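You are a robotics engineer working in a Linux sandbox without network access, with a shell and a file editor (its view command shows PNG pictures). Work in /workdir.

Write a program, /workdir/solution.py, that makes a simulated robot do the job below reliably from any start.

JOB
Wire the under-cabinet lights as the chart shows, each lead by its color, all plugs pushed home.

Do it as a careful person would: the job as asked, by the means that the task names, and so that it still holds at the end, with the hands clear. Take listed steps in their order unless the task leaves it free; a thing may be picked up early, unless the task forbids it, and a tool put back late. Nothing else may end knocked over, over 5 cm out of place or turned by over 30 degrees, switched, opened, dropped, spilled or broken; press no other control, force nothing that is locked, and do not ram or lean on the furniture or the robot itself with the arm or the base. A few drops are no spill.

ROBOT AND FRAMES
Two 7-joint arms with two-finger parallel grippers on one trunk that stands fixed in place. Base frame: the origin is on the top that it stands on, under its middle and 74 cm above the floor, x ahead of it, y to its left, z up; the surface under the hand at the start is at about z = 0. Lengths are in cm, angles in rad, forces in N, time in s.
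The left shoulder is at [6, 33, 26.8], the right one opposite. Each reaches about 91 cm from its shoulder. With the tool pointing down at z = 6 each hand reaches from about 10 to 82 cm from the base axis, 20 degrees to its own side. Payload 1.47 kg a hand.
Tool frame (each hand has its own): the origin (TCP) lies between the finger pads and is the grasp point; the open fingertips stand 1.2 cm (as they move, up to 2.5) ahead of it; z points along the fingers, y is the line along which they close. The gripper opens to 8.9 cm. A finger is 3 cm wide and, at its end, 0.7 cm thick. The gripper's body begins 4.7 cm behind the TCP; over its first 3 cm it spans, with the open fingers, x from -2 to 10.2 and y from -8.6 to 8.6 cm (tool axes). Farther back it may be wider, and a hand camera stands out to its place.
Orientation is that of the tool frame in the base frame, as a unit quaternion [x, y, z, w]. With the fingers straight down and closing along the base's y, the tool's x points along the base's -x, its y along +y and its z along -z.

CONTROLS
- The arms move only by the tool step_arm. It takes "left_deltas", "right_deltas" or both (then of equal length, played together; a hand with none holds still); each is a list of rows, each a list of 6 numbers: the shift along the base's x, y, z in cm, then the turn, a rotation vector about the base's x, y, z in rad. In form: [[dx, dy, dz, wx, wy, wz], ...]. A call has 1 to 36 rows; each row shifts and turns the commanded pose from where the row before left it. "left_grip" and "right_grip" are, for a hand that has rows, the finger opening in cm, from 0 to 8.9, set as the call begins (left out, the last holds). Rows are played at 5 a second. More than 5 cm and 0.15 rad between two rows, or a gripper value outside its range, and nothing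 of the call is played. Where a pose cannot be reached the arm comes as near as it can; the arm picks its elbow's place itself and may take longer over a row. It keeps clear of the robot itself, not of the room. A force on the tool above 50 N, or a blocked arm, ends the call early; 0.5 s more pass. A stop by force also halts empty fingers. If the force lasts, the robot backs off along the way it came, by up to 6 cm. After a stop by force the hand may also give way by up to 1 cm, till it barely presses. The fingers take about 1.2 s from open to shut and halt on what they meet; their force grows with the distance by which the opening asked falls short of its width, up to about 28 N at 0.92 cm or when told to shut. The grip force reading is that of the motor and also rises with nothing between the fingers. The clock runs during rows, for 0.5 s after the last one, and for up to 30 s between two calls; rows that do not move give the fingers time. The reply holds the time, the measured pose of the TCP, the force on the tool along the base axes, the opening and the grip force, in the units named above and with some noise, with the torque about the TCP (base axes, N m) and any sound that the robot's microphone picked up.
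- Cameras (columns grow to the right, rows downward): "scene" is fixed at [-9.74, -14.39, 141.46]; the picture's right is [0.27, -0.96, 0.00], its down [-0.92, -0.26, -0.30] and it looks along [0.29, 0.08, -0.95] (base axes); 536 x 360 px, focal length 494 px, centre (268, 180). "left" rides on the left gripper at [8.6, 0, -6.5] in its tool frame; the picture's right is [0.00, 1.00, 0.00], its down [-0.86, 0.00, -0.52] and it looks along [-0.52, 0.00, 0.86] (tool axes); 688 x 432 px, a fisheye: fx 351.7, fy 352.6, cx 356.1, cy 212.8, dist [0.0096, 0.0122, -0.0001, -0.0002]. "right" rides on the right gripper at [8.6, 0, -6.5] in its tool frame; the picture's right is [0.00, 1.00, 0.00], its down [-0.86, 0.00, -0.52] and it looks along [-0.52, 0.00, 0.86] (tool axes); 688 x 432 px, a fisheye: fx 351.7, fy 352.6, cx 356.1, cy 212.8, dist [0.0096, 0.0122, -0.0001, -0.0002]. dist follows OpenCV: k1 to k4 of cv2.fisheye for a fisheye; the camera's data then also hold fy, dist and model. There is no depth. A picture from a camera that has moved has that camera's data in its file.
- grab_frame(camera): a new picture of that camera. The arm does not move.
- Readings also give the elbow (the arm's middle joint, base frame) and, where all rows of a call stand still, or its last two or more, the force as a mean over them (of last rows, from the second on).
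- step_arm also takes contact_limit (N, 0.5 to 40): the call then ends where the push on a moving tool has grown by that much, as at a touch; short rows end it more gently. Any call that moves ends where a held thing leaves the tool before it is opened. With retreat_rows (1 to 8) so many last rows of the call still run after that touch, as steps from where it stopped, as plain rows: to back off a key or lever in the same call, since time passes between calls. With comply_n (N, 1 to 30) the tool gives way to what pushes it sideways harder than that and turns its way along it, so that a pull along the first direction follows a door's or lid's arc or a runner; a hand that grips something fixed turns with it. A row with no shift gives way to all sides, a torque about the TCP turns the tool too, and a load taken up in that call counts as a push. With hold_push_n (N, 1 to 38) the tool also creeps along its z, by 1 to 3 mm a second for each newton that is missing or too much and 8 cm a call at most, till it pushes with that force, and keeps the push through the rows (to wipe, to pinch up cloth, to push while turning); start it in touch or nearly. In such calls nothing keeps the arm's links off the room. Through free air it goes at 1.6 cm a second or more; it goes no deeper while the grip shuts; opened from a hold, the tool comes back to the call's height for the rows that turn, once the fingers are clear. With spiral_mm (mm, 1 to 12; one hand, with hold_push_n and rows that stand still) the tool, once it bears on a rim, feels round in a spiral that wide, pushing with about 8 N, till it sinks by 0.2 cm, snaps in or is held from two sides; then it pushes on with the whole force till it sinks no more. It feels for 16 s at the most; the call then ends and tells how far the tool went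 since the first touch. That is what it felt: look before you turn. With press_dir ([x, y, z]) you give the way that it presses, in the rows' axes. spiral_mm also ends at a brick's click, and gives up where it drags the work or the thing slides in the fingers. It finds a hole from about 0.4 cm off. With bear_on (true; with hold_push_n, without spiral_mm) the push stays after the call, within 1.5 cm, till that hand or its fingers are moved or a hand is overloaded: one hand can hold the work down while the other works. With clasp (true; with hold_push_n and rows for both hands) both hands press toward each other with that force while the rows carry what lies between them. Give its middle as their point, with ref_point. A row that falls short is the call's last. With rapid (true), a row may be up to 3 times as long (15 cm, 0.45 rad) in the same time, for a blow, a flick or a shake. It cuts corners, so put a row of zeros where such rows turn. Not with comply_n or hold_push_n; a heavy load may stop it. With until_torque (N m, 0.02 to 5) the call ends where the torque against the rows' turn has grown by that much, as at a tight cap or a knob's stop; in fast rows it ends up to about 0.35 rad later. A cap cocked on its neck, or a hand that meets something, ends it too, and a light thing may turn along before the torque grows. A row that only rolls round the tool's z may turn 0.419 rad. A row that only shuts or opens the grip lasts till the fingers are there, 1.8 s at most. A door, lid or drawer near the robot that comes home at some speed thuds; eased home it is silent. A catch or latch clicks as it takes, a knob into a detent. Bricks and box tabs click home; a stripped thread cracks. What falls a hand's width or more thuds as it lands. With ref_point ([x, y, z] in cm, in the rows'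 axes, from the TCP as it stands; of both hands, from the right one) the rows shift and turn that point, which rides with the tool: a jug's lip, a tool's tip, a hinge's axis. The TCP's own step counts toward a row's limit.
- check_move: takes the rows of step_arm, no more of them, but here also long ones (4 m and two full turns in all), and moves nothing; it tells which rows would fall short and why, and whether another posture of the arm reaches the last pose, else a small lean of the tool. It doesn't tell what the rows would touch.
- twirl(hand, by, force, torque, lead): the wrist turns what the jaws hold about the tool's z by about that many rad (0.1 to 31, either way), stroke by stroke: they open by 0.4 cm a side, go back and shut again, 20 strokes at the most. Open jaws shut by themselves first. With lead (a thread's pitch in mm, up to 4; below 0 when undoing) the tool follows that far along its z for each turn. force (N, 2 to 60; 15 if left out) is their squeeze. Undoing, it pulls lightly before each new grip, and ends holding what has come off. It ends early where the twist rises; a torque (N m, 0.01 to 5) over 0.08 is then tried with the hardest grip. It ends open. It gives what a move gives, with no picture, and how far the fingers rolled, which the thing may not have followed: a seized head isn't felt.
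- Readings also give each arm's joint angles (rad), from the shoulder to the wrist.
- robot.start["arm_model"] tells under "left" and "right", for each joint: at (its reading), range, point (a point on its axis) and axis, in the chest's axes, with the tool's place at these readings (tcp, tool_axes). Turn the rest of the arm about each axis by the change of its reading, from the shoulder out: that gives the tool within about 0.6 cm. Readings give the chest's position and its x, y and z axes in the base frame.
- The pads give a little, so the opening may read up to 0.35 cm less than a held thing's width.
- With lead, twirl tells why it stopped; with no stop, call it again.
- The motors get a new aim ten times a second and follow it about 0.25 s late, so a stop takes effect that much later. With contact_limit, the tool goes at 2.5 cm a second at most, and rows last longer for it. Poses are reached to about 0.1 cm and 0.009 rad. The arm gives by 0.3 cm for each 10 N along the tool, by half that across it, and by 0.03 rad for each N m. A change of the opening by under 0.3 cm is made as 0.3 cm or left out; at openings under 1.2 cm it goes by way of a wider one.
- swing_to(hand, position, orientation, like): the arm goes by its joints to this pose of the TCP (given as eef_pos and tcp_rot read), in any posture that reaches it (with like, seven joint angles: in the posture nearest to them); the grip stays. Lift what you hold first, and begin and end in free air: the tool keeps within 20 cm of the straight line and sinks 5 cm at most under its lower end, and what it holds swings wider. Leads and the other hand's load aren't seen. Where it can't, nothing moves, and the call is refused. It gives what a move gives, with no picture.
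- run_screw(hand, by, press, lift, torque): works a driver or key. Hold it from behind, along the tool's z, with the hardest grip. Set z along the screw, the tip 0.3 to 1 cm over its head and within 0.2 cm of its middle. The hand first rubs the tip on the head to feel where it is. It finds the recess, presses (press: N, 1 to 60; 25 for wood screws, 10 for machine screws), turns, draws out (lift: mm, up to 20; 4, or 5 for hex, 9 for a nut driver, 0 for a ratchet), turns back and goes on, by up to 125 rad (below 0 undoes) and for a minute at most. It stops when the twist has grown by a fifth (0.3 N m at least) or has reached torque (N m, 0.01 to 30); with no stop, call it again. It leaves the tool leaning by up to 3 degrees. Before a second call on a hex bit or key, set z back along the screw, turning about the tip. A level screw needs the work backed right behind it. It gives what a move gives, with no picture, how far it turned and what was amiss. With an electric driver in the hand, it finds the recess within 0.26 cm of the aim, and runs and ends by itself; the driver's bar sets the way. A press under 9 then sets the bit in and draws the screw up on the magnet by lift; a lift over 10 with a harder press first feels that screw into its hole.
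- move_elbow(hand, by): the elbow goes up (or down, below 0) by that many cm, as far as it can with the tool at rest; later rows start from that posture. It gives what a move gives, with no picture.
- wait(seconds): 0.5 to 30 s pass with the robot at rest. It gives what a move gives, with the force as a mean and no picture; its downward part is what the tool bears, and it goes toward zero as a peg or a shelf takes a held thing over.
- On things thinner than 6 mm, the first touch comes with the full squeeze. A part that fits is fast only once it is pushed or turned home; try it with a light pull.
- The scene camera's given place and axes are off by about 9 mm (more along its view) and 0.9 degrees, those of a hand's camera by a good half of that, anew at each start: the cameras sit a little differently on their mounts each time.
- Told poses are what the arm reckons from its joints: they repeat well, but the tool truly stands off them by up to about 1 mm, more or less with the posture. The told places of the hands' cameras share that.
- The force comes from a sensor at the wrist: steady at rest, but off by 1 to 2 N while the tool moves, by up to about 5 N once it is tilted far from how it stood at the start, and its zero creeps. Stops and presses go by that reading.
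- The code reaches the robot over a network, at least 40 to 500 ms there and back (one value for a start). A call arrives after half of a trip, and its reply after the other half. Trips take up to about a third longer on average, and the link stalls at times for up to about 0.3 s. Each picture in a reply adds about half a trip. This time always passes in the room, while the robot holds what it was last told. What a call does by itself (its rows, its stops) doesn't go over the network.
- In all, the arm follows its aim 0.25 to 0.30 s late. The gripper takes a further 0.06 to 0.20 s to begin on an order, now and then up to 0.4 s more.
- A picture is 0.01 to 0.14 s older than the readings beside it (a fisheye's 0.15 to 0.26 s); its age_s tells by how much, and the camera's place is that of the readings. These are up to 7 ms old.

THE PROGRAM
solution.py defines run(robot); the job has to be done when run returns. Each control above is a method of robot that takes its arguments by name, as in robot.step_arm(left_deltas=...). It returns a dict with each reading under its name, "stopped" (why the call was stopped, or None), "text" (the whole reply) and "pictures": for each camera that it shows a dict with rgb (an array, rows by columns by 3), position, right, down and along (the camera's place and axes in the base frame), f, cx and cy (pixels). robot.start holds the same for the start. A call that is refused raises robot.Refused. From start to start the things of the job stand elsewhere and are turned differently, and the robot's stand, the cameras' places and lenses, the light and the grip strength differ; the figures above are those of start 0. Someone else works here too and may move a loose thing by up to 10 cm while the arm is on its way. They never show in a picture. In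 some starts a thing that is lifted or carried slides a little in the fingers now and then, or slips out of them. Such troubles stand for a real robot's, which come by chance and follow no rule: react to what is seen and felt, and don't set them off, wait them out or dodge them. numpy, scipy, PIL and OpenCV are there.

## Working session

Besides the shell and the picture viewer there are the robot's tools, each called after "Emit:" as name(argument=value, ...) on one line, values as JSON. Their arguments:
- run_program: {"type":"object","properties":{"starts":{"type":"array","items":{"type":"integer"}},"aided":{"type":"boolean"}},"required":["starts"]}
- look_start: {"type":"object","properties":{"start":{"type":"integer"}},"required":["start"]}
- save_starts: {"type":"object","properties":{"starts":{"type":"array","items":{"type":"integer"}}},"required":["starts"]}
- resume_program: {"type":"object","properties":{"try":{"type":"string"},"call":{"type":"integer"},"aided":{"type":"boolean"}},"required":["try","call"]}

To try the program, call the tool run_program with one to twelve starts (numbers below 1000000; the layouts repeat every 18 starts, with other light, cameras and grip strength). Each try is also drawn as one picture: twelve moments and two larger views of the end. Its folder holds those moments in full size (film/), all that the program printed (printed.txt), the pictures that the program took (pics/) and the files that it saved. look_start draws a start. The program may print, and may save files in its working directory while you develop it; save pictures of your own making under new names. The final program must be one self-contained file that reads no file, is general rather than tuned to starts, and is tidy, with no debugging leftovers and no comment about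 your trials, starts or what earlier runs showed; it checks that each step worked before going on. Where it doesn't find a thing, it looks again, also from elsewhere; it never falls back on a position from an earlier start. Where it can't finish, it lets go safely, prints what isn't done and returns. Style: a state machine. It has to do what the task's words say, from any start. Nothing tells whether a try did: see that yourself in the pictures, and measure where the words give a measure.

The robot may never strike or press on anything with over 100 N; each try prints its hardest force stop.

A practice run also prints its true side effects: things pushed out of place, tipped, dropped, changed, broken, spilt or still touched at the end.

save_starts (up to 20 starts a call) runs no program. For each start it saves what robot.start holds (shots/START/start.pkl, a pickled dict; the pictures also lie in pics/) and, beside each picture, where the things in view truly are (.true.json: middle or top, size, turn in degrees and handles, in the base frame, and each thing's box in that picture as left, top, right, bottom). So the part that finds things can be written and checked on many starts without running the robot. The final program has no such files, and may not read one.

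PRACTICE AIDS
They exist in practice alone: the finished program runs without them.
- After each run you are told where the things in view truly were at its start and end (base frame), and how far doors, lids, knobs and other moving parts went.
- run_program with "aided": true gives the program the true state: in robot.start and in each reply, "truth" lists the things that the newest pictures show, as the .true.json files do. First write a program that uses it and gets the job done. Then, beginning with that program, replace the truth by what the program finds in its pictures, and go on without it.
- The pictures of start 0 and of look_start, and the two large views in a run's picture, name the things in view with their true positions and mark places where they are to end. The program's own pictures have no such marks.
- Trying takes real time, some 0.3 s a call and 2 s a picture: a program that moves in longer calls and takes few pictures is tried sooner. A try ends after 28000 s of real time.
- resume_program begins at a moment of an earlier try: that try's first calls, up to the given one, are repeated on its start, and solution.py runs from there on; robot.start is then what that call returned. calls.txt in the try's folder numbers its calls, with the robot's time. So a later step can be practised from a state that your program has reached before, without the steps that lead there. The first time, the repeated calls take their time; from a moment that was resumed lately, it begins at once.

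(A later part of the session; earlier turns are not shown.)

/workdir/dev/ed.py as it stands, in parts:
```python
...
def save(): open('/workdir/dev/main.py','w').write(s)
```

```bash
cd /workdir && cat dev/ends3.py; ls runs | tail -15; sed -n 955,1417p solution.py
```

```text
import sys; sys.path.insert(0,'/workdir/dev')
from pl import *
import re
for d in sorted(d for d in os.listdir('/workdir/runs') if d[:3]==sys.argv[1]):
    L=[l.split() for l in open(f'/workdir/runs/{d}/calls.txt') if l[0].isdigit()]
    seq=''.join({'step_arm':'s','grab_frame':'G','swing_to':'W'}[l[3]] for l in L)
    out=[]; n=54
    for p in re.split('GG',seq[53:]):
        t='.'.join(str(len(x.replace('W',''))) for x in p.split('G'))
        out.append('P' if re.fullmatch(r'1\.[678]\.[89]',t) else '-' if t=='1' else f'{t}@{n}'); n+=len(p)+2
    print(d[9:],'swings',seq.count('W')-2,' '.join(out))
039_start510
039_start511
040_start501
041_start512
041_start513
041_start514
041_start515
041_start516
041_start517
041_start519
041_start520
041_start521
041_start523
041_start524
041_start537


# ---------------------------------------------------------------- the job

class Wiring:
    """The state machine. Each state does one step, checks it, and returns the next state."""

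    def __init__(self, robot):
        self.rig = Rig(robot)
        self.board = None
        self.colours = None         # what the chart asks for, socket by socket
        self.sockets = []
        self.rounds = 0
        self.misses = 0             # surveys in a row that led to no grip
        self.loose = {}             # for each open socket, its plug as last seen
        self.failures = []          # where grips went wrong
        self.shifts = Counter()     # by colour and kind of grip: leads moved since a plug last went home
        self.doubtful = []          # sockets whose plugs are to be pressed again
        self.hand = self.plug = self.socket = self.grip = self.hold = None
        self.holding = False
        self.pushes = 0
        self.trouble = None

    def run(self):
        state = self.get_ready
        while state is not None:
            try:
                state = state()
            except self.rig.robot.Refused as refusal:
                self.trouble = f'a move was refused ({refusal})'
                state = None if state == self.finish else self.finish
        self.report()

    def give_up(self, trouble):
        self.trouble = trouble
        return self.finish

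    def report(self):
        missing = [f'{socket.colour} in socket {number}' for number, socket in enumerate(self.sockets, 1)
                   if not socket.snapped]
        if self.sockets and not missing:
            print(f'All {len(self.sockets)} plugs are home.')
        else:
            print(f'Not done: {", ".join(missing) or "no lead is plugged in"}; {self.trouble}.')

    # -------- helpers

    @staticmethod
    def parked(hand):
        return Pose(np.array([30.0, 56.0 * SIDE[hand], 26.0]), 0.0)

    def reach(self, hand, pose):
        """Go to a pose in free air, or as near as the arm gets, with the other hand out of the way."""
        goals = {hand: pose}
        other = OTHER_HAND[hand]
        if not self.rig.is_at(other, self.parked(other), 2.0):
            goals[other] = self.parked(other)
        self.rig.move(goals)

    def look_from(self, hand, pose):
        self.reach(hand, pose)
        return self.rig.look(hand)

    def look_with_both(self, target, spread, away, heading, tilt):
        aside = spread * np.r_[unit(heading + np.pi / 2), 0.0]
        goals = {hand: camera_on(target + side * aside, away, heading, tilt) for hand, side in SIDE.items()}
        self.rig.move(goals)
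        for hand, goal in goals.items():
            if not self.rig.is_at(hand, goal, 1.0) or self.rig.elbow_out(hand) > ELBOW_OUT:
                self.rig.swing(hand, goal)
        return [self.rig.look(hand) for hand in SIDE]

    def look_forward(self, hand, target, away, tilt):
        """A picture of target from the robot's side, as square to the board as the wrist allows."""
        for turn in np.arange(np.pi, 2.0, -0.1):
            pose = camera_on(target, away, self.board.heading - SIDE[hand] * turn, tilt)
            if 0 < -SIDE[hand] * pose.twist(hand) < WRIST_RANGE:
                break
        return self.look_from(hand, pose)

    def overview(self, variant):
        """Both hands' pictures of the bench before the board; the variants look from different places."""
        back, spread, away = ((14, 17, 33), (20, 25, 36), (10, 12, 30), (24, 15, 42))[variant % 4]
        return self.look_with_both(self.board.point(-back, 0.0, 0.0), spread, away, self.board.heading, 0.34)

    def bench_map(self, view, centre, half, step, z=PLUG_RADIUS, without=None):
        solids = [prism(self.board.outline(), 0.0, self.sockets[0].pos[2] + 1.6)]
        solids += [prism(socket.plug_outline(), socket.pos[2] - 0.8, socket.pos[2] + 0.7)
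                   for socket in self.sockets if socket.filled and socket is not without]
        return BenchMap(view, centre, half, step, z, solids)

    def wide_map(self, view, y, half_width):
        """The map of the bench from the arms' feet to the board."""
        near, far = 9.0, self.board.middle[0] + 4
        return self.bench_map(view, ((near + far) / 2, y), ((far - near) / 2, half_width), 0.1)

    def open_sockets(self, colour):
        return [socket for socket in self.sockets if socket.colour == colour and not socket.filled]

    def hover(self, hand, point, heading, height):
        """The pose that shows point ahead of the fingers, raised where it would crowd the shoulder."""
        for height in height + np.arange(12):
            spot = point + (0.32 * height - CAMERA_MOUNT[0]) * unit(heading)
            pose = Pose(np.r_[spot, height + CAMERA_MOUNT[2]], heading)
            if distance(pose.pos + WRIST_LENGTH * UP, np.r_[SHOULDER[hand], SHOULDER_Z]) > REACH[0]:
                break
        return pose

    def crowding(self, grip):
        """The area by which the knuckles would reach over the board, or over a seated plug and its stiff cord."""
        knuckles = rectangle(grip.point, grip.heading, -FINGER_HALF_WIDTH, FINGER_HALF_WIDTH,
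                             grip.opening / 2 + KNUCKLE_THICKNESS).astype(np.float32)
        raised = [self.board.outline()] + [socket.plug_outline(2.7) for socket in self.sockets if socket.filled]
        return sum(cv2.intersectConvexConvex(knuckles, outline.astype(np.float32))[0] for outline in raised)

    def best_grip(self, plug, socket, hands):
        """The cheapest (hand, grip) for a plug, or None. Only a hand that reaches the socket has firm grips."""
        options = []
        for grip, hand in product(plug.map.grips(plug), hands):
            cost = grip.cost + 3.0 * self.crowding(grip)
            cost += 0.7 * sum(distance(grip.point, spot) < 1.0 for spot in self.failures) ** 2
            cost += 0.003 * sum(abs(distance(p, SHOULDER[hand]) - 38) for p in (grip.point, socket.pos[:2]))
            kind = 'body' if grip.kind == 'firm' else grip.kind
            if can_reach(hand, grip.point, grip.heading):
                if can_reach(hand, socket.plug_centre(), socket.heading):
                    options.append((hand, replace(grip, cost=cost)))
                else:
                    options.append((hand, replace(grip, kind=kind, cost=cost + 1.0)))
            elif can_reach(hand, grip.point, grip.heading + np.pi):
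                options.append((hand, replace(grip, kind=kind, flip=np.pi, cost=cost + 1.2)))
        for _, grip in options:     # a move that has not helped gives way to other ones
            grip.cost += 0.4 * self.shifts[plug.colour, grip.kind] ** 2
        return min(options, key=lambda option: option[1].cost, default=None)

    def covering(self, plug, socket):
        """The cost of the other loose plugs that this plug and its cord would come to lie over once it is home."""
        path = [socket.plug_centre(), socket.plug_centre() - 7 * unit(socket.heading),
                plug.centre - 14 * unit(plug.heading)]
        return sum(max(weight * np.clip((4.5 - distance_to_segment(other.centre, a, b)) / 2.5, 0, 1)
                       for weight, a, b in zip((1.5, 0.6), path, path[1:]))
                   for its_socket, other in self.loose.items() if its_socket is not socket)

    def choose(self, pairs):
        """Settle on the plug that is easiest to take and whose cord will cover the fewest others; whether any is."""
        plans = []
        for socket, plug in pairs:
            option = self.best_grip(plug, socket, SIDE)
            if option is not None:
                cost = option[1].cost + 0.01 * distance(plug.centre, socket.pos[:2])
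                plans.append((cost + self.covering(plug, socket), plug, socket, *option))
        if plans:
            _, self.plug, self.socket, self.hand, self.grip = min(plans, key=lambda plan: plan[0])
        return bool(plans)

    def free_place(self, start):
        """The pose in which to leave the held lead: plug in the open, facing the board. None if there is none."""
        grip, room = self.grip, self.plug.map.room(self.plug)
        anchors = [socket.pos[:2] for socket in self.sockets if socket.colour == self.plug.colour and socket.filled]
        ideal = self.socket.pos[:2] - 10 * unit(self.board.heading)
        takers = [hand for hand in SIDE if can_reach(hand, self.socket.plug_centre(), self.socket.heading)]
        places = []
        for travel, course in product(np.arange(0, 15 - min(grip.along, 0), 1.5), np.arange(24) * np.pi / 12):
            point = start + travel * unit(course)
            headings, doubt = self.board.heading + np.array([0.0, 0.8, -0.8, 1.6, -1.6]), 0.0
            if grip.kind == 'cord':     # the plug trails behind the fingers once it is drawn far enough
                headings = [course + np.pi]
                doubt = (abs(wrap(course + np.pi - grip.heading)) + 0.4 * max(-grip.along - travel, 0)
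                         + max(2.0 - room(point), 0) + 2.0 * max(self.board.depth(point) + 9.0, 0))
            for heading in headings:
                centre = point - grip.along * unit(heading)
                if (can_reach(self.hand, point, heading + grip.flip) and self.board.depth(centre) < -5.5
                        and all(distance(point, anchor) < grip.slack for anchor in anchors)):
                    clear = room(centre + np.linspace(PIN_TIP, -6.7, 10)[:, None] * unit(heading))
                    merit = (min(clear[:6].min(), 3.0) + min(clear.min(), 0.7) - 0.04 * distance(centre, ideal)
                             - 0.03 * travel - doubt - 0.4 * abs(wrap(heading - self.board.heading))
                             - 0.5 * sum(distance(point, spot) < 2.0 for spot in self.failures)
                             + 2.0 * any(can_reach(hand, centre - 2 * unit(heading), heading) for hand in takers))
                    places.append((merit, Pose(np.r_[point, GRIP_Z], heading + grip.flip)))
        return max(places, key=lambda place: place[0], default=(0, None))[1]

    def holds_plug(self):
        return 1.0 < self.rig.gap(self.hand) < 1.8

    def close_on(self, pose):
        """Lower the open fingers to this pose and shut them; whether they hold what they were meant to."""
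        self.rig.set_grip(self.hand, self.grip.opening)
        if self.rig.settle(self.hand, pose.at_height(pose.pos[2] + 3.8)) and self.rig.feel(self.hand, pose, 0.4):
            self.rig.set_grip(self.hand, 0.0)
            self.holding = 0.15 < self.rig.gap(self.hand) < 1.0 if self.grip.kind == 'cord' else self.holds_plug()
        return self.holding

    def held_colour(self, view):
        centre = view.tool.pos + view.tool.rot.apply(self.hold.centre)
        bench = self.bench_map(view, centre[:2], (7, 7), 0.1, centre[2])
        body = bench.draw([rectangle(centre[:2], view.tool.heading, -1.0, 1.0, 0.4)])
        return max(bench.masks, key=lambda colour: bench.masks[colour][body].sum())

    def before_socket(self, gap):
        """The pose that holds the tip of the pin so far before the socket."""
        tip = self.socket.pos + np.r_[-gap * unit(self.socket.heading), AIM_HIGH]
        return self.hold.pose(tip, self.socket.heading)

    def draw_back(self):
        """Draw the held plug straight away from its socket; whether it came clear."""
        self.rig.move({self.hand: self.rig.pose(self.hand).advanced(-2.5)}, PULL_FORCE, 0.25)
        return self.board.depth(self.rig.pose(self.hand).pos) < self.board.depth(self.before_socket(0.3).pos)

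    def let_go(self):
        """Open the fingers and draw them out gently, giving way to a cord that hangs on them."""
        self.rig.set_grip(self.hand, max(self.rig.gap(self.hand) + 1.2, self.grip.opening))
        self.holding = False
        pose = self.rig.pose(self.hand)
        self.rig.feel(self.hand, pose.at_height(pose.pos[2] + 2.5))
        self.rig.set_grip(self.hand, 4.5)
        for _ in range(4):
            if self.rig.feel(self.hand, self.rig.pose(self.hand).at_height(CARRY_Z + 3)):
                break
            pose, tug = self.rig.pose(self.hand), self.rig.force(self.hand)
            self.rig.feel(self.hand, replace(pose, pos=pose.pos + np.r_[1.5 * unit(angle_of(tug)), 0.0]))

    def looks_home(self, view, socket):
        """Whether a plug of the right colour shows at the socket, with its body ending where it does when home."""
        bench = self.bench_map(view, socket.plug_centre(), (8, 8), 0.05, socket.pos[2] + 0.5, without=socket)
        along, aside = np.meshgrid([0.0, -0.3, -0.6, -0.9, -BODY_HALF - 0.35], np.arange(-0.9, 0.91, 0.05))
        points = socket.plug_centre() + np.dstack([along, aside]) @ [unit(socket.heading + a) for a in (0, np.pi / 2)]
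        *body, sleeve = 0.05 * bench.lookup(bench.masks[socket.colour].astype(np.float32), points).sum(0)
        return min(body) > PLUG_RADIUS and 0.2 < sleeve < 0.75 * max(body)

    # -------- states: getting to know the work

    def get_ready(self):
        for hand in SIDE:
            self.rig.set_grip(hand, WIDE_OPEN)
        arrived = [self.rig.swing(hand, self.parked(hand)) for hand in SIDE]
        for hand, there in zip(SIDE, arrived):
            if not there and not self.rig.swing(hand, self.parked(hand)):
                return self.give_up(f'the {hand} arm is blocked')
        return self.locate_board

    def locate_board(self):
        for x, spread, away in ((31, 22, 46), (38, 18, 44), (25, 26, 48)):
            self.board = find_board(self.look_with_both(np.array([x, 0.0, 0.0]), spread, away, 0.0, 0.2))
            if self.board is not None:
                return self.calibrate_cameras
        return self.give_up('the board is not to be seen')

    def calibrate_cameras(self):
        for (hand, side), left in product(SIDE.items(), (18, 8, 26)):
            if self.rig.mounts.get(hand) is None:
                anchor = self.board.point(0.0, side * left, 3.0)
                views = [self.look_from(hand, camera_on(anchor, away, self.board.heading - side * turn, tilt,
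                                                        side * roll))
                         for away, turn, tilt, roll in CALIBRATION_VIEWS]
                self.rig.mounts[hand] = calibrate(views, anchor)
        if any(mount is None for mount in self.rig.mounts.values()):
            return self.give_up('the cameras could not be calibrated')
        return self.study_chart

    def study_chart(self):
        hand = 'left' if self.board.middle[1] < 0 else 'right'
        for left, z, away in ((0, 14, 38), (0, 17, 32), (-5, 12, 42), (5, 18, 42)):
            view = self.look_forward(hand, self.board.point(25.0, SIDE[hand] * left, z), away, 1.1)
            self.colours = read_chart(view, self.board)
            if self.colours is not None:
                return self.locate_sockets
        return self.give_up('the chart could not be read')

    def locate_sockets(self):
        views = []
        for away, tilt, offset in ((18, 1.0, 0.0), (15, 0.95, 0.04), (21, 1.1, -0.04)):
            for (hand, side), share in product(SIDE.items(), (0.03, 0.16, 0.29, 0.42)):
                target = self.board.point(0.0, side * (share + offset) * self.board.length, 3.5)
                views.append(self.look_forward(hand, target, away, tilt))
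            front = find_front(views, self.board)
            holes = front and find_holes(views, *front, len(self.colours))
            if holes:
                self.board = front[0]
                self.sockets = [Socket(hole, self.board.heading, colour) for hole, colour in zip(holes, self.colours)]
                return self.survey
        return self.give_up('the sockets that the chart shows were not found')

    # -------- states: one plug

    def survey(self):
        """Find the loose plugs and choose the next one."""
        if self.rig.popped or all(socket.filled for socket in self.sockets):
            return self.inspect
        self.rounds += 1
        if self.rounds > MAX_ROUNDS or self.misses > MAX_MISSES:
            return self.give_up('the plugs that are left could not be found or taken')
        maps = [self.wide_map(view, view.eye[1], 42) for view in self.overview(self.misses)]
        self.misses += 1
        self.loose = {}
        for colour in dict.fromkeys(socket.colour for socket in self.sockets if not socket.filled):
            sockets = self.open_sockets(colour)
            plugs = distinct(plug for bench in maps for plug in bench.find_plugs(colour)
                             if abs(self.board.left(plug.centre)) < self.board.length / 2 + 17)[:len(sockets)]
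            if len(plugs) < len(sockets):
                sockets = [min(sockets, key=lambda s: distance(s.pos[:2], plug.centre)) for plug in plugs]
            self.loose.update(zip(sockets, sorted(plugs, key=lambda plug: -self.board.left(plug.centre))))
        if self.choose(self.loose.items()) and self.grip.cost < POOR_GRIP:
            return self.approach
        return self.survey if self.misses < 2 else self.map_cords

    def map_cords(self):
        """With the plugs hidden or hemmed in, see whether one is better drawn out by its cord."""
        cords = CordMap([self.wide_map(view, self.board.middle[1], self.board.length / 2 + 17)
                         for variant in (1, 2, 3) for view in self.overview(variant)])
        ends = [(socket, replace(plug, map=cords)) for socket, plug in self.loose.items()]
        for socket, mate in permutations(self.sockets, 2):
            if socket.colour == mate.colour and not socket.filled and socket not in self.loose:
                end = cords.far_end(socket.colour, self.loose[mate].centre if mate in self.loose else mate.pos[:2])
                ends.append((socket, Plug(socket.colour, end, socket.heading, 0.0, cords)))
        if not self.choose([*self.loose.items(), *ends]):
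            return self.survey
        if self.grip.kind != 'cord':
            return self.approach
        self.reach(self.hand, self.grip.pose().at_height(CARRY_Z + 7))
        return self.grasp

    def approach(self):
        """Look at the plug from close by, following it if it has moved, and settle the grip."""
        plug = self.plug
        for _ in range(3):
            point = (plug.centre + self.grip.point) / 2
            height = 16 + distance(plug.centre, self.grip.point)
            view = self.look_from(self.hand, self.hover(self.hand, point, self.grip.pose().heading, height))
            sightings = self.bench_map(view, point, (12, 12), 0.06).find_plugs(plug.colour)
            seen = min(sightings, key=lambda sighting: distance(sighting.centre, plug.centre), default=None)
            option = seen and distance(seen.centre, plug.centre) < 3 and self.best_grip(seen, self.socket, [self.hand])
            if not option:
                break
            if option[1].cost > max(POOR_GRIP, self.grip.cost + 1.0):
                self.loose[self.socket] = seen
                return self.map_cords
            self.grip = option[1]
            if distance(seen.centre, plug.centre) < 1.2 and abs(wrap(seen.heading - plug.heading)) < 0.5:
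                return self.grasp
            plug = seen
        self.failures.append(self.grip.point)
        return self.survey

    def grasp(self):
        if not self.close_on(self.grip.pose()):
            self.failures.append(self.grip.point)
            self.let_go()
            return self.survey
        self.hold, self.pushes, self.misses = self.grip.hold(), 0, 0
        return self.carry if self.grip.kind == 'firm' and not self.grip.covered else self.pull_clear

    def carry(self):
        """Bring the plug before its socket and see how it sits in the fingers."""
        if all(self.rig.haul(self.hand, pose.at_height(CARRY_Z)) and self.holds_plug()
               for pose in (self.rig.pose(self.hand), self.before_socket(3.0))):
            view = self.rig.look(self.hand)
            self.hold = find_hold(view, self.plug.colour, self.grip.hold())
            if self.hold and self.hold.fit_for_pushing() and self.held_colour(view) == self.socket.colour:
                return self.push_home
        self.failures.append(self.grip.point)
        return self.put_down

    def push_home(self):
        """Push until the plug snaps in; if it does not, draw it back and look at it again."""
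        self.pushes += 1
        if not (self.rig.feel(self.hand, self.before_socket(2.5))
                and self.rig.settle(self.hand, self.before_socket(0.45)) and self.holds_plug()):
            return self.put_down
        push = self.rig.feel_for_hole if self.pushes == 3 else self.rig.push
        push(self.hand, self.socket.heading)
        self.socket.snapped = self.rig.heard('snap')
        if not self.socket.snapped and self.draw_back() and self.holds_plug():
            return self.carry if self.pushes < 3 else self.put_down
        self.socket.filled, self.socket.jolts, self.socket.presses = True, self.rig.jolts, 0
        self.shifts.clear()
        self.let_go()
        return self.survey if self.socket.snapped else self.press

    def pull_clear(self):
        """Draw the plug lengthwise from under whatever lies on it."""
        pose = self.rig.pose(self.hand)
        away = np.sign(self.grip.along) * 3.0 * unit(self.grip.heading)
        if self.board.depth(pose.pos[:2] + away) < -3.0:
            self.rig.haul(self.hand, replace(pose, pos=pose.pos + np.r_[away, 0.3]))
        if self.grip.kind == 'firm':
            return self.carry
        self.shifts[self.plug.colour, self.grip.kind] += 1
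        return self.put_down

    def put_down(self):
        """Lay the plug in a free place, to be taken afresh."""
        if self.rig.gap(self.hand) > 0.15:
            pose = self.rig.pose(self.hand)
            if self.board.depth(pose.pos) > -5.5:
                back = (self.board.depth(pose.pos) + 5.5) * np.r_[unit(self.board.heading), 0.0]
                self.rig.feel(self.hand, replace(pose, pos=pose.pos - back))
            pose = self.rig.pose(self.hand)
            place, height = self.free_place(pose.pos[:2]), max(pose.pos[2], CARRY_Z - 1.5)
            if place is None:
                self.failures.append(self.grip.point)
            elif not all(self.rig.haul(self.hand, goal.at_height(height)) for goal in (pose, place)):
                self.failures += [self.grip.point, place.pos[:2]]
            self.rig.feel(self.hand, self.rig.pose(self.hand).at_height(min(self.grip.z, HIGH_GRIP_Z) + 0.1), 0.4)
        self.let_go()
        return self.survey

    # -------- states: the end

    def inspect(self):
        """Find the plugs that do not look home and, once all are in, those that a jolt may have loosened."""
        self.rounds += 1
        if self.rounds > 2 * MAX_ROUNDS:
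            return self.give_up('the plugs keep coming out')
        if self.rig.popped:
            self.rig.popped = False
            for socket in self.sockets:
                socket.presses = 0
        views = self.overview(2)
        complete = all(socket.filled for socket in self.sockets)
        for socket in self.sockets:
            if socket.filled and socket.presses < 2:
                view = min(views, key=lambda view: distance(view.eye, socket.pos))
                loosened = complete and (socket.jolts < self.rig.jolts or not socket.snapped)
                if loosened or not self.looks_home(view, socket):
                    self.doubtful.append(socket)
        if self.doubtful:
            return self.next_doubtful
        if not complete:
            return self.survey
        return self.finish if all(socket.snapped for socket in self.sockets) else self.give_up('it does not snap in')

    def next_doubtful(self):
        if not self.doubtful:
            return self.inspect
        self.socket = self.doubtful.pop(0)
        self.hand = min(SIDE, key=lambda hand: distance(SHOULDER[hand], self.socket.pos[:2]))
        return self.press

    def press(self):
        """Take a plug where it stands in its socket and push it home; a socket that holds none is open again."""
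        socket = self.socket
        socket.presses += 1
        self.grip = Grip('firm', socket.plug_centre() - 1.3 * unit(socket.heading), socket.heading, -1.3, OPENING,
                         socket.pos[2] + FINGERTIP - 0.4, 0.0)
        self.reach(self.hand, self.grip.pose().at_height(CARRY_Z + 3))
        if self.close_on(self.grip.pose()):
            self.rig.push(self.hand, socket.heading)
            socket.snapped |= self.rig.heard('snap')
            socket.jolts = self.rig.jolts
        elif self.rig.gap(self.hand) < 1.0:
            socket.filled = socket.snapped = False
        self.let_go()
        return self.next_doubtful

    def finish(self):
        if self.holding:
            self.rig.feel(self.hand, self.rig.pose(self.hand).at_height(self.grip.z + 0.1), 0.4)
            self.let_go()
        self.rig.move({hand: self.parked(hand) for hand in SIDE})
        return None


def run(robot):
    Wiring(robot).run()
```

```bash
cd /workdir && ls runs/041_start517 | head; for s in 517 524; do echo == $s; cat runs/041_start$s/printed.txt; sed -n '244,290p' runs/041_start$s/calls.txt | cut -c1-200; done; sed -n 305,412p solution.py
```

```text
calls.txt
film
film.png
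pics
printed.txt
solution.py
== 517
All 10 plugs are home.
244 543.5 s step_arm
245 545.8 s step_arm
246 550.5 s step_arm
247 551.8 s step_arm
248 554.8 s step_arm
249 556.9 s step_arm
250 559.6 s step_arm
251 561.9 s step_arm
252 563.9 s step_arm
253 566.2 s step_arm
254 569.4 s step_arm
255 573.1 s step_arm
256 573.2 s grab_frame
257 573.4 s grab_frame
258 575.9 s step_arm
259 576.0 s grab_frame
260 576.1 s grab_frame
261 577.8 s step_arm
262 577.9 s grab_frame
263 578.1 s grab_frame
264 580.7 s step_arm
265 580.8 s grab_frame
266 581.0 s grab_frame
267 583.6 s step_arm
268 583.7 s grab_frame
269 583.8 s grab_frame
270 590.5 s step_arm
271 592.8 s step_arm
272 597.3 s step_arm
273 600.4 s step_arm
274 602.7 s step_arm
275 604.9 s step_arm
276 607.4 s step_arm
277 612.0 s step_arm
278 615.1 s step_arm
279 617.1 s step_arm
280 619.2 s step_arm
281 621.3 s step_arm
282 624.6 s step_arm
283 629.3 s step_arm
284 629.5 s grab_frame
285 629.6 s grab_frame
286 634.4 s step_arm
287 634.5 s grab_frame
288 637.0 s step_arm
289 640.1 s step_arm
290 643.2 s step_arm
== 524
All 10 plugs are home.
244 615.2 s step_arm
245 618.0 s step_arm
246 622.8 s step_arm
247 624.3 s step_arm
248 627.7 s step_arm
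249 630.2 s step_arm
250 632.7 s step_arm
251 635.2 s step_arm
252 637.5 s step_arm
253 640.1 s step_arm
254 643.7 s step_arm
255 648.3 s step_arm
256 648.7 s grab_frame
257 649.2 s grab_frame
258 652.0 s step_arm
259 652.4 s grab_frame
260 652.9 s grab_frame
261 655.2 s step_arm
262 655.6 s grab_frame
263 656.1 s grab_frame
264 659.3 s step_arm
265 659.7 s grab_frame
266 660.3 s grab_frame
267 663.5 s step_arm
268 663.9 s grab_frame
269 664.5 s grab_frame
270 672.7 s step_arm
271 675.1 s step_arm
272 679.9 s step_arm
273 683.3 s step_arm
274 685.8 s step_arm
275 688.4 s step_arm
276 691.1 s step_arm
277 693.7 s step_arm
278 697.1 s step_arm
279 699.5 s step_arm
280 701.8 s step_arm
281 704.3 s step_arm
282 707.9 s step_arm
283 712.5 s step_arm
284 712.9 s grab_frame
285 713.4 s grab_frame
286 718.6 s step_arm
287 719.0 s grab_frame
288 721.7 s step_arm
289 724.9 s step_arm
290 728.1 s step_arm
class Rig:
    """The robot with its latest readings."""

    def __init__(self, robot):
        self.robot = robot
        self.reply = robot.start
        self.mounts = {}
        self.popped = False         # a plug was heard leaving its socket
        self.jolts = 0              # touches, tugs and leads moved so far; any of them may have loosened a plug

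    def call(self, control, **arguments):
        self.reply = control(**arguments)
        self.popped |= self.heard('pop')
        self.jolts += self.heard('pop')

    def pose(self, hand):
        angles = (Rotation.from_quat(self.reply[f'{hand}_tcp_rot']) * FINGERS_DOWN.inv()).as_euler('ZYX')
        return Pose(np.array(self.reply[f'{hand}_eef_pos'], float), *angles)

    def gap(self, hand):
        return self.reply[f'{hand}_finger_gap']

    def force(self, hand):
        return np.array(self.reply[f'{hand}_contact_force'], float)

    def elbow_out(self, hand):
        """How far the elbow leans outwards from the upright plane through shoulder and wrist."""
        upper_arm = self.reply[f'{hand}_elbow'][:2] - SHOULDER[hand]
        return SIDE[hand] * upper_arm @ unit(self.pose(hand).azimuth(hand) + np.pi / 2)

    def heard(self, sound):
        return sound in str(self.reply.get('heard'))

    def is_at(self, hand, goal, tolerance):
        pose = self.pose(hand)
        return distance(pose.pos, goal.pos) < tolerance and (pose.rot * goal.rot.inv()).magnitude() < tolerance / 8

    def move(self, goals, limit=None, stride=3.0, tolerance=0.3):
        """Move hands in straight lines, turning each wrist the way that stays within its range."""
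        def coordinates(hand, pose):
            return np.r_[pose.pos, pose.azimuth(hand) + pose.twist(hand), pose.pitch, pose.roll]

        ends = {hand: (coordinates(hand, self.pose(hand)), coordinates(hand, goal)) for hand, goal in goals.items()}
        count = 1 + int(max(max(distance(a[:3], b[:3]) / stride, np.abs(b - a)[3:].sum() / 0.13)
                            for a, b in ends.values()))
        rows = {}
        for hand, (a, b) in ends.items():
            poses = [Pose(c[:3], *c[3:]) for c in np.linspace(a, b, count + 1)]
            rows[hand] = [np.r_[q.pos - p.pos, (q.rot * p.rot.inv()).as_rotvec()].tolist()
                          for p, q in zip(poses, poses[1:])] + [[0.0] * 6] * 2
        options = {} if limit is None else {'contact_limit': limit}
        for first in range(0, count + 2, 36):
            self.call(self.robot.step_arm, **{f'{hand}_deltas': rows[hand][first:first + 36] for hand in rows},
                      **options)
            if self.reply['stopped'] or any(np.linalg.norm(self.force(hand)) > 1.5 * TOUCH_FORCE for hand in goals):
                self.jolts += 1
            if self.reply['stopped']:
                return False
        return all(self.is_at(hand, goal, tolerance) for hand, goal in goals.items())

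    def feel(self, hand, goal, stride=1.0):
        """Move one hand, stopping at a touch."""
        return self.move({hand: goal}, TOUCH_FORCE, stride)

    def haul(self, hand, goal):
        """Move a held lead; where it catches, go back a little so that it is slack again."""
        start = self.pose(hand)
        self.jolts += 1
        if self.feel(hand, goal):
            return True
        pose = self.pose(hand)
        share = 2.5 / max(distance(start.pos, pose.pos), 2.5)
        self.feel(hand, replace(pose, pos=pose.pos + share * (start.pos - pose.pos)))
        return False

    def settle(self, hand, goal):
        """Move one hand and take out the error that is left."""
        if self.feel(hand, goal) and not self.is_at(hand, goal, 0.08):
            self.feel(hand, goal)
        return self.is_at(hand, goal, 0.3)

    def swing(self, hand, goal):
        """Go to a pose in free air by the joints, ending with the elbow up."""
        like = np.array(ELBOW_UP)
        like[0], like[6] = -SIDE[hand] * goal.azimuth(hand), SIDE[hand] * goal.twist(hand)
        try:
            self.call(self.robot.swing_to, hand=hand, position=goal.pos.tolist(),
                      orientation=goal.rot.as_quat().tolist(), like=like.tolist())
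        except self.robot.Refused:
            return self.move({hand: goal}, tolerance=1.0)
        return self.is_at(hand, goal, 1.0)

    def set_grip(self, hand, opening):
        self.call(self.robot.step_arm, **{f'{hand}_deltas': [[0.0] * 6] * 5, f'{hand}_grip': opening})

    def push(self, hand, heading):
        """Push level along heading till the tool bears hard, giving way to the sides."""
        self.call(self.robot.step_arm, **{f'{hand}_deltas': [[*(0.12 * unit(heading)).tolist(), 0, 0, 0, 0]] * 36},
                  contact_limit=PUSH_FORCE, comply_n=3)

    def feel_for_hole(self, hand, heading):
        """Push level along heading, feeling round in a spiral."""
        self.call(self.robot.step_arm, **{f'{hand}_deltas': [[0.0] * 6] * 4}, hold_push_n=PUSH_FORCE,
                  spiral_mm=5, press_dir=[*unit(heading).tolist(), 0.0])

    def look(self, hand):
        picture = self.robot.grab_frame(camera=hand)['pictures'][hand]
        return View(picture, self.pose(hand), self.gap(hand), self.mounts.get(hand))
```

```bash
cd /workdir && for d in runs/041_*; do echo "$d: $(cat $d/printed.txt | tr '\n' ' ')"; done
```

```text
runs/041_start512: All 10 plugs are home. 
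runs/041_start513: All 10 plugs are home. 
runs/041_start514: All 10 plugs are home. 
runs/041_start515: All 10 plugs are home. 
runs/041_start516: All 10 plugs are home. 
runs/041_start517: All 10 plugs are home. 
runs/041_start519: All 10 plugs are home. 
runs/041_start520: All 10 plugs are home. 
runs/041_start521: All 10 plugs are home. 
runs/041_start523: All 10 plugs are home. 
runs/041_start524: All 10 plugs are home. 
runs/041_start537: All 10 plugs are home. 
```

```bash
cd /workdir && cmp solution.py dev/main_v041.py && cmp solution.py runs/041_start517/solution.py && head -5 runs/041_start517/calls.txt && cat > solution.py <<'EOF'
from PIL import Image


def run(robot):
    print(robot.start['text'])
    for hand in ('left', 'right'):
        Image.fromarray(robot.grab_frame(camera=hand)['pictures'][hand]['rgb']).save(f'probe_{hand}.png')
EOF
```

```text
1 1.6 s step_arm
2 3.3 s step_arm
3 6.3 s swing_to
4 9.6 s swing_to
5 13.1 s step_arm
```

Emit:
resume_program(try="041_start517", call=250)

```text
start 517: the program ran to its end; ended at 560 s after 2 calls; force stops 0; side effects: ucl yellow lead is still touched; picture: runs/042_start517/film.png
truly, at the start (base frame, cm): yellow lead middle [22.6, 18.2, 0.3]; yellow plug middle [32.2, 24.9, 0.6], turned -70.0 degrees; yellow plug middle [34.3, 19.3, 0.6], turned -70.0 degrees; black lead middle [25.9, 6.6, 0.3]; black plug middle [36.8, 11.1, 0.6], turned -83.0 degrees; black plug middle [37.6, 5.1, 0.6], turned -83.0 degrees; red lead middle [23.6, -8.5, 0.4]; red plug middle [32.3, -0.1, 0.6], turned -60.0 degrees; red plug middle [34.5, -5.0, 0.6], turned -59.0 degrees; blue lead middle [24.4, -18.5, 0.5]; blue plug middle [36.0, -18.9, 0.6], turned -105.0 degrees; blue plug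 middle [34.6, -24.7, 0.6], turned -106.0 degrees; green lead middle [23.7, -37.4, 0.3]; green plug middle [34.2, -32.0, 0.6], turned -78.0 degrees; green plug middle [35.5, -37.9, 0.6], turned -78.0 degrees; wiring chart middle [70.9, -3.0, 13.3], turned -90.0 degrees
truly, at the end (base frame, cm): yellow lead middle [26.4, 28.7, 1.1]; yellow plug middle [41.1, 29.5, 3.2], turned -90.0 degrees; yellow plug middle [31.6, 19.6, 0.7], turned -114.0 degrees; black lead middle [29.9, 14.6, 1.7]; black plug middle [41.1, 19.5, 3.2], turned -90.0 degrees; black plug middle [41.1, 9.3, 3.3], turned -90.0 degrees; red lead middle [31.6, -5.4, 1.8]; red plug middle [41.1, -3.3, 3.2], turned -90.0 degrees; red plug middle [41.1, -13.0, 3.2], turned -90.0 degrees; blue lead middle [31.3, -10.5, 2.3]; blue plug middle [41.1, 0.9, 3.3], turned -89.0 degrees; blue plug middle [41.1, -21.9, 3.3], turned -90.0 degrees; green lead middle [29.9, -30.7, 1.7]; green plug middle [41.1, -26.1, 3.3], turned -90.0 degrees; green plug middle [41.1, -35.5, 3.2], turned -90.0 degrees
time_s: 559.6
left_eef_pos: [24.56, 22.83, 2.98]
left_tcp_rot: [0.972, -0.235, 0.001, 0.0]
left_contact_force: [-0.1, 1.1, -1.3]
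left_mean force: [-0.12, 0.97, -1.28]
left_moment: [-0.17, -0.02, 0.0]
left_finger_gap: 0.12
left_grip_force: 27.7
left_joint angles: [0.257, -0.459, 0.405, 3.142, 0.405, 0.457, -0.216]
left_elbow: [-2.9, 33.2, 55.23]
right_eef_pos: [30.04, -56.01, 25.92]
right_tcp_rot: [1.0, -0.001, -0.002, -0.001]
right_contact_force: [0.0, -0.1, 0.2]
right_mean force: [0.01, -0.1, 0.26]
right_moment: [0.03, 0.01, -0.01]
right_finger_gap: 4.52
right_grip_force: 0.1
right_joint angles: [-0.559, -0.496, -0.173, 2.409, -0.087, 1.227, -0.681]
right_elbow: [-2.39, -28.79, 55.0]
left joints allow a turn about the tool's z of: [3.84, -0.175]
chest position: [0.02, 0.02, 26.79]
chest axes: [[1.0, 0.0, 0.0], [0.0, 1.0, 0.0], [0.0, 0.0, 1.0]]
```

Emit:
resume_program(try="041_start524", call=250)

```text
start 524: the program ran to its end; ended at 634 s after 2 calls; force stops 0; side effects: ucl red lead is still touched; picture: runs/043_start524/film.png
truly, at the start (base frame, cm): yellow lead middle [18.3, 20.0, 0.4]; yellow plug middle [30.0, 20.4, 0.6], turned -102.0 degrees; yellow plug middle [28.8, 14.6, 0.6], turned -102.0 degrees; black lead middle [26.1, 16.0, 0.3]; black plug middle [37.8, 16.6, 0.6], turned -102.0 degrees; black plug middle [36.6, 10.8, 0.6], turned -102.0 degrees; red lead middle [20.8, -5.4, 0.3]; red plug middle [31.0, 0.5, 0.6], turned -74.0 degrees; red plug middle [32.6, -5.3, 0.6], turned -74.0 degrees; blue lead middle [26.0, -23.5, 0.3]; blue plug middle [36.7, -18.5, 0.6], turned -80.0 degrees; blue plug middle [37.7, -24.4, 0.6], turned -80.0 degrees; green lead middle [23.8, -41.9, 0.3]; green plug middle [35.2, -38.9, 0.6], turned -90.0 degrees; green plug middle [35.1, -44.9, 0.6], turned -90.0 degrees; wiring chart middle [71.6,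 -10.4, 13.3], turned -89.0 degrees
truly, at the end (base frame, cm): yellow lead middle [31.5, 12.3, 2.1]; yellow plug middle [41.1, 24.5, 3.2], turned -90.0 degrees; yellow plug middle [41.1, 0.1, 3.3], turned -90.0 degrees; black lead middle [30.0, 9.2, 1.6]; black plug middle [41.1, 14.5, 3.3], turned -90.0 degrees; black plug middle [41.1, 4.3, 3.2], turned -90.0 degrees; red lead middle [28.0, -10.9, 1.0]; red plug middle [41.1, -8.3, 3.2], turned -90.0 degrees; red plug middle [35.1, -7.4, 0.7], turned -46.0 degrees; blue lead middle [31.2, -15.5, 2.0]; blue plug middle [41.1, -4.1, 3.3], turned -90.0 degrees; blue plug middle [41.1, -26.9, 3.2], turned -90.0 degrees; green lead middle [29.9, -35.6, 1.8]; green plug middle [41.1, -31.1, 3.3], turned -90.0 degrees; green plug middle [41.1, -40.5, 3.3], turned -90.0 degrees; bumper holder middle [17.0, 77.2, 0.8], turned 0.0 degrees
time_s: 632.7
left_eef_pos: [29.98, 55.97, 26.04]
left_tcp_rot: [1.0, -0.001, -0.002, -0.001]
left_contact_force: [0.3, -0.6, -0.1]
left_mean force: [0.16, -0.41, -0.25]
left_moment: [0.07, 0.05, -0.01]
left_finger_gap: 4.52
left_grip_force: 0.0
left_joint angles: [-0.079, -0.595, -0.56, 2.4, -0.319, 1.279, -0.464]
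left_elbow: [-6.9, 34.78, 53.62]
right_eef_pos: [29.0, -13.06, 3.02]
right_tcp_rot: [0.939, 0.344, 0.003, 0.002]
right_contact_force: [0.0, 0.1, 0.5]
right_mean force: [-0.2, 0.03, 0.52]
right_moment: [-0.02, 0.01, 0.01]
right_finger_gap: 0.12
right_grip_force: 28.0
right_joint angles: [-0.339, -0.188, 1.155, 2.829, 0.415, 0.417, -0.278]
right_elbow: [4.4, -27.31, 56.0]
right joints allow a turn about the tool's z of: [3.84, -2.967]
chest position: [0.01, -0.01, 26.8]
chest axes: [[1.0, 0.0, 0.0], [0.0, 1.0, 0.0], [0.0, 0.0, 1.0]]
```

```bash
cd /workdir && cp solution.py dev/probe_last.py && cp dev/main_v041.py solution.py && cmp solution.py runs/041_start517/solution.py && echo restored && ls runs | tail -4
```

```text
restored
041_start524
041_start537
042_start517
043_start524
```

```bash
cd /workdir && sed -n 36,72p solution.py && ls runs/042_start517 runs/043_start524 && grep -n "'cord'" solution.py | head -20 && python - <<'EOF'
from PIL import Image
a=Image.open('runs/042_start517/probe_left.png'); b=Image.open('runs/043_start524/probe_right.png')
im=Image.new('RGB',(a.width*2,a.height)); im.paste(a,(0,0)); im.paste(b,(a.width,0)); im.save('dev/probe_pair.png')
EOF
```

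```text
FINGERTIP = 2.5             # ahead of the TCP while the fingers are nearly shut
FINGER_HALF_WIDTH = 1.5
FINGER_THICKNESS = 0.8
KNUCKLE_THICKNESS = 1.7     # of a finger at the height of the sockets, with its tip on the bench
OPEN_TIP_CORNER = (0.75, 1.02)      # of a wide open finger: how far outside its pad, and ahead of the TCP
UP = np.array([0.0, 0.0, 1.0])

# The plugs, measured from the middle of the body.
BODY_HALF = 1.3
PLUG_RADIUS = 0.6
PIN_TIP = 2.3
SLEEVE_END = -2.3
CORD_REACH = 30.0
RIM_RADIUS = 0.39           # of the bright ring round a socket's hole

# Handling.
WIDE_OPEN = 8.9
OPENING = 2.2
GRIP_Z = FINGERTIP + 0.2
HIGH_GRIP_Z = FINGERTIP + 0.55   # passes over cords that lie beside the plug
CARRY_Z = 8.0
TOUCH_FORCE = 5.0
PUSH_FORCE = 25.0
AIM_HIGH = 0.07             # a pin that meets the hole's upper rim slides in, on the lower rim it digs in
PULL_FORCE = 22.0           # the most with which a plug is drawn out of a socket
MAX_ROUNDS = 60
MAX_MISSES = 15
PLUG_SCORE = 0.55           # the least match of a plug's outline; a perfect one is 1.45
HOLD_SCORE = 0.4            # the least agreement of a held plug's outline with its colour; a perfect one is 0.8
CLUTTER_COST = 6.0          # for each cm2 of other things under the fingers
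POOR_GRIP = 3.0             # the cost from which a plug is rather drawn out by its cord
PLUG_GRIPS = (              # kind, place along the plug, opening, height, cost
    ('firm', -0.6, OPENING, GRIP_Z, 0.0), ('firm', -0.6, 1.8, GRIP_Z, 0.1), ('firm', -1.0, 1.8, GRIP_Z, 0.2),
    ('firm', -1.4, 1.8, GRIP_Z, 0.4), ('firm', -0.3, 1.8, GRIP_Z, 0.5), ('firm', -0.7, 1.8, HIGH_GRIP_Z, 0.6),
    ('body', -2.0, 1.8, GRIP_Z, 1.2), ('body', 0.4, 1.8, GRIP_Z, 1.2), ('body', 1.2, 1.8, GRIP_Z, 1.25),
    ('body', 2.0, 1.8, GRIP_Z, 1.3), ('body', -1.8, 1.8, HIGH_GRIP_Z, 1.5), ('body', 1.8, 1.8, HIGH_GRIP_Z, 1.5))
CALIBRATION_VIEWS = (       # distance, turn of the hand, tilt, roll
runs/042_start517:
calls.txt
film
film.png
pics
printed.txt
probe_left.png
probe_right.png
solution.py

runs/043_start524:
calls.txt
film
film.png
pics
printed.txt
probe_left.png
probe_right.png
solution.py
214:    """Where to take a lead: 'firm' on the plug and fit for pushing, 'body' on the plug, or 'cord'."""
878:                yield Grip('cord', middle[:2], heading, -length, opening, z, cost, slack)
1119:            if grip.kind == 'cord':     # the plug trails behind the fingers once it is drawn far enough
1143:            self.holding = 0.15 < self.rig.gap(self.hand) < 1.0 if self.grip.kind == 'cord' else self.holds_plug()
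1270:        if self.grip.kind != 'cord':
```

View /workdir/dev/probe_pair.png

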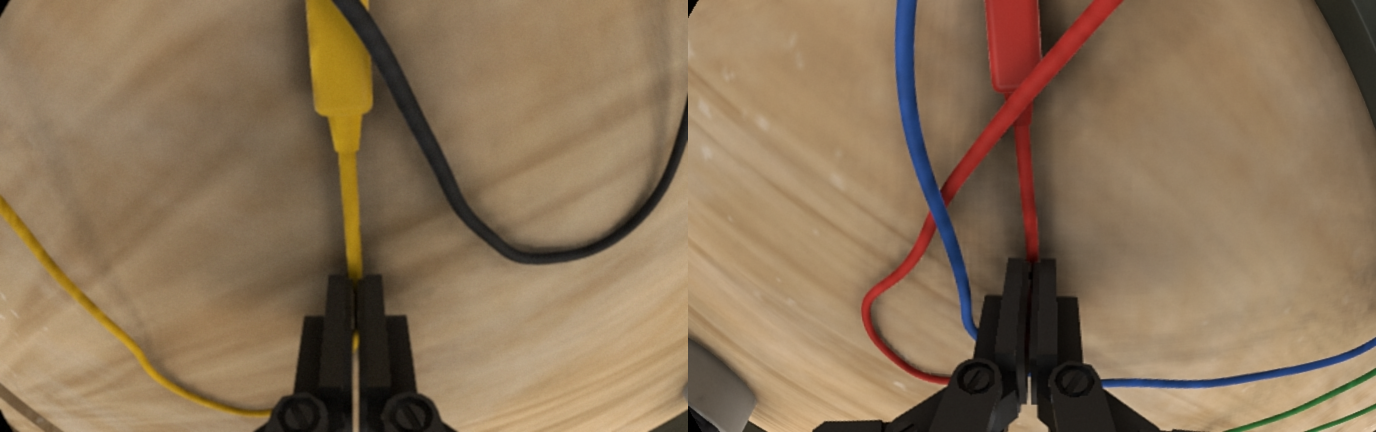

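```bash
cd /workdir && for d in runs/041_*; do cmp solution.py $d/solution.py || echo DIFF $d; done; python -m py_compile solution.py && echo "solution.py is the file that ran in all 12 tries" && tail -3 solution.py
```

```text
solution.py is the file that ran in all 12 tries

def run(robot):
    Wiring(robot).run()
```

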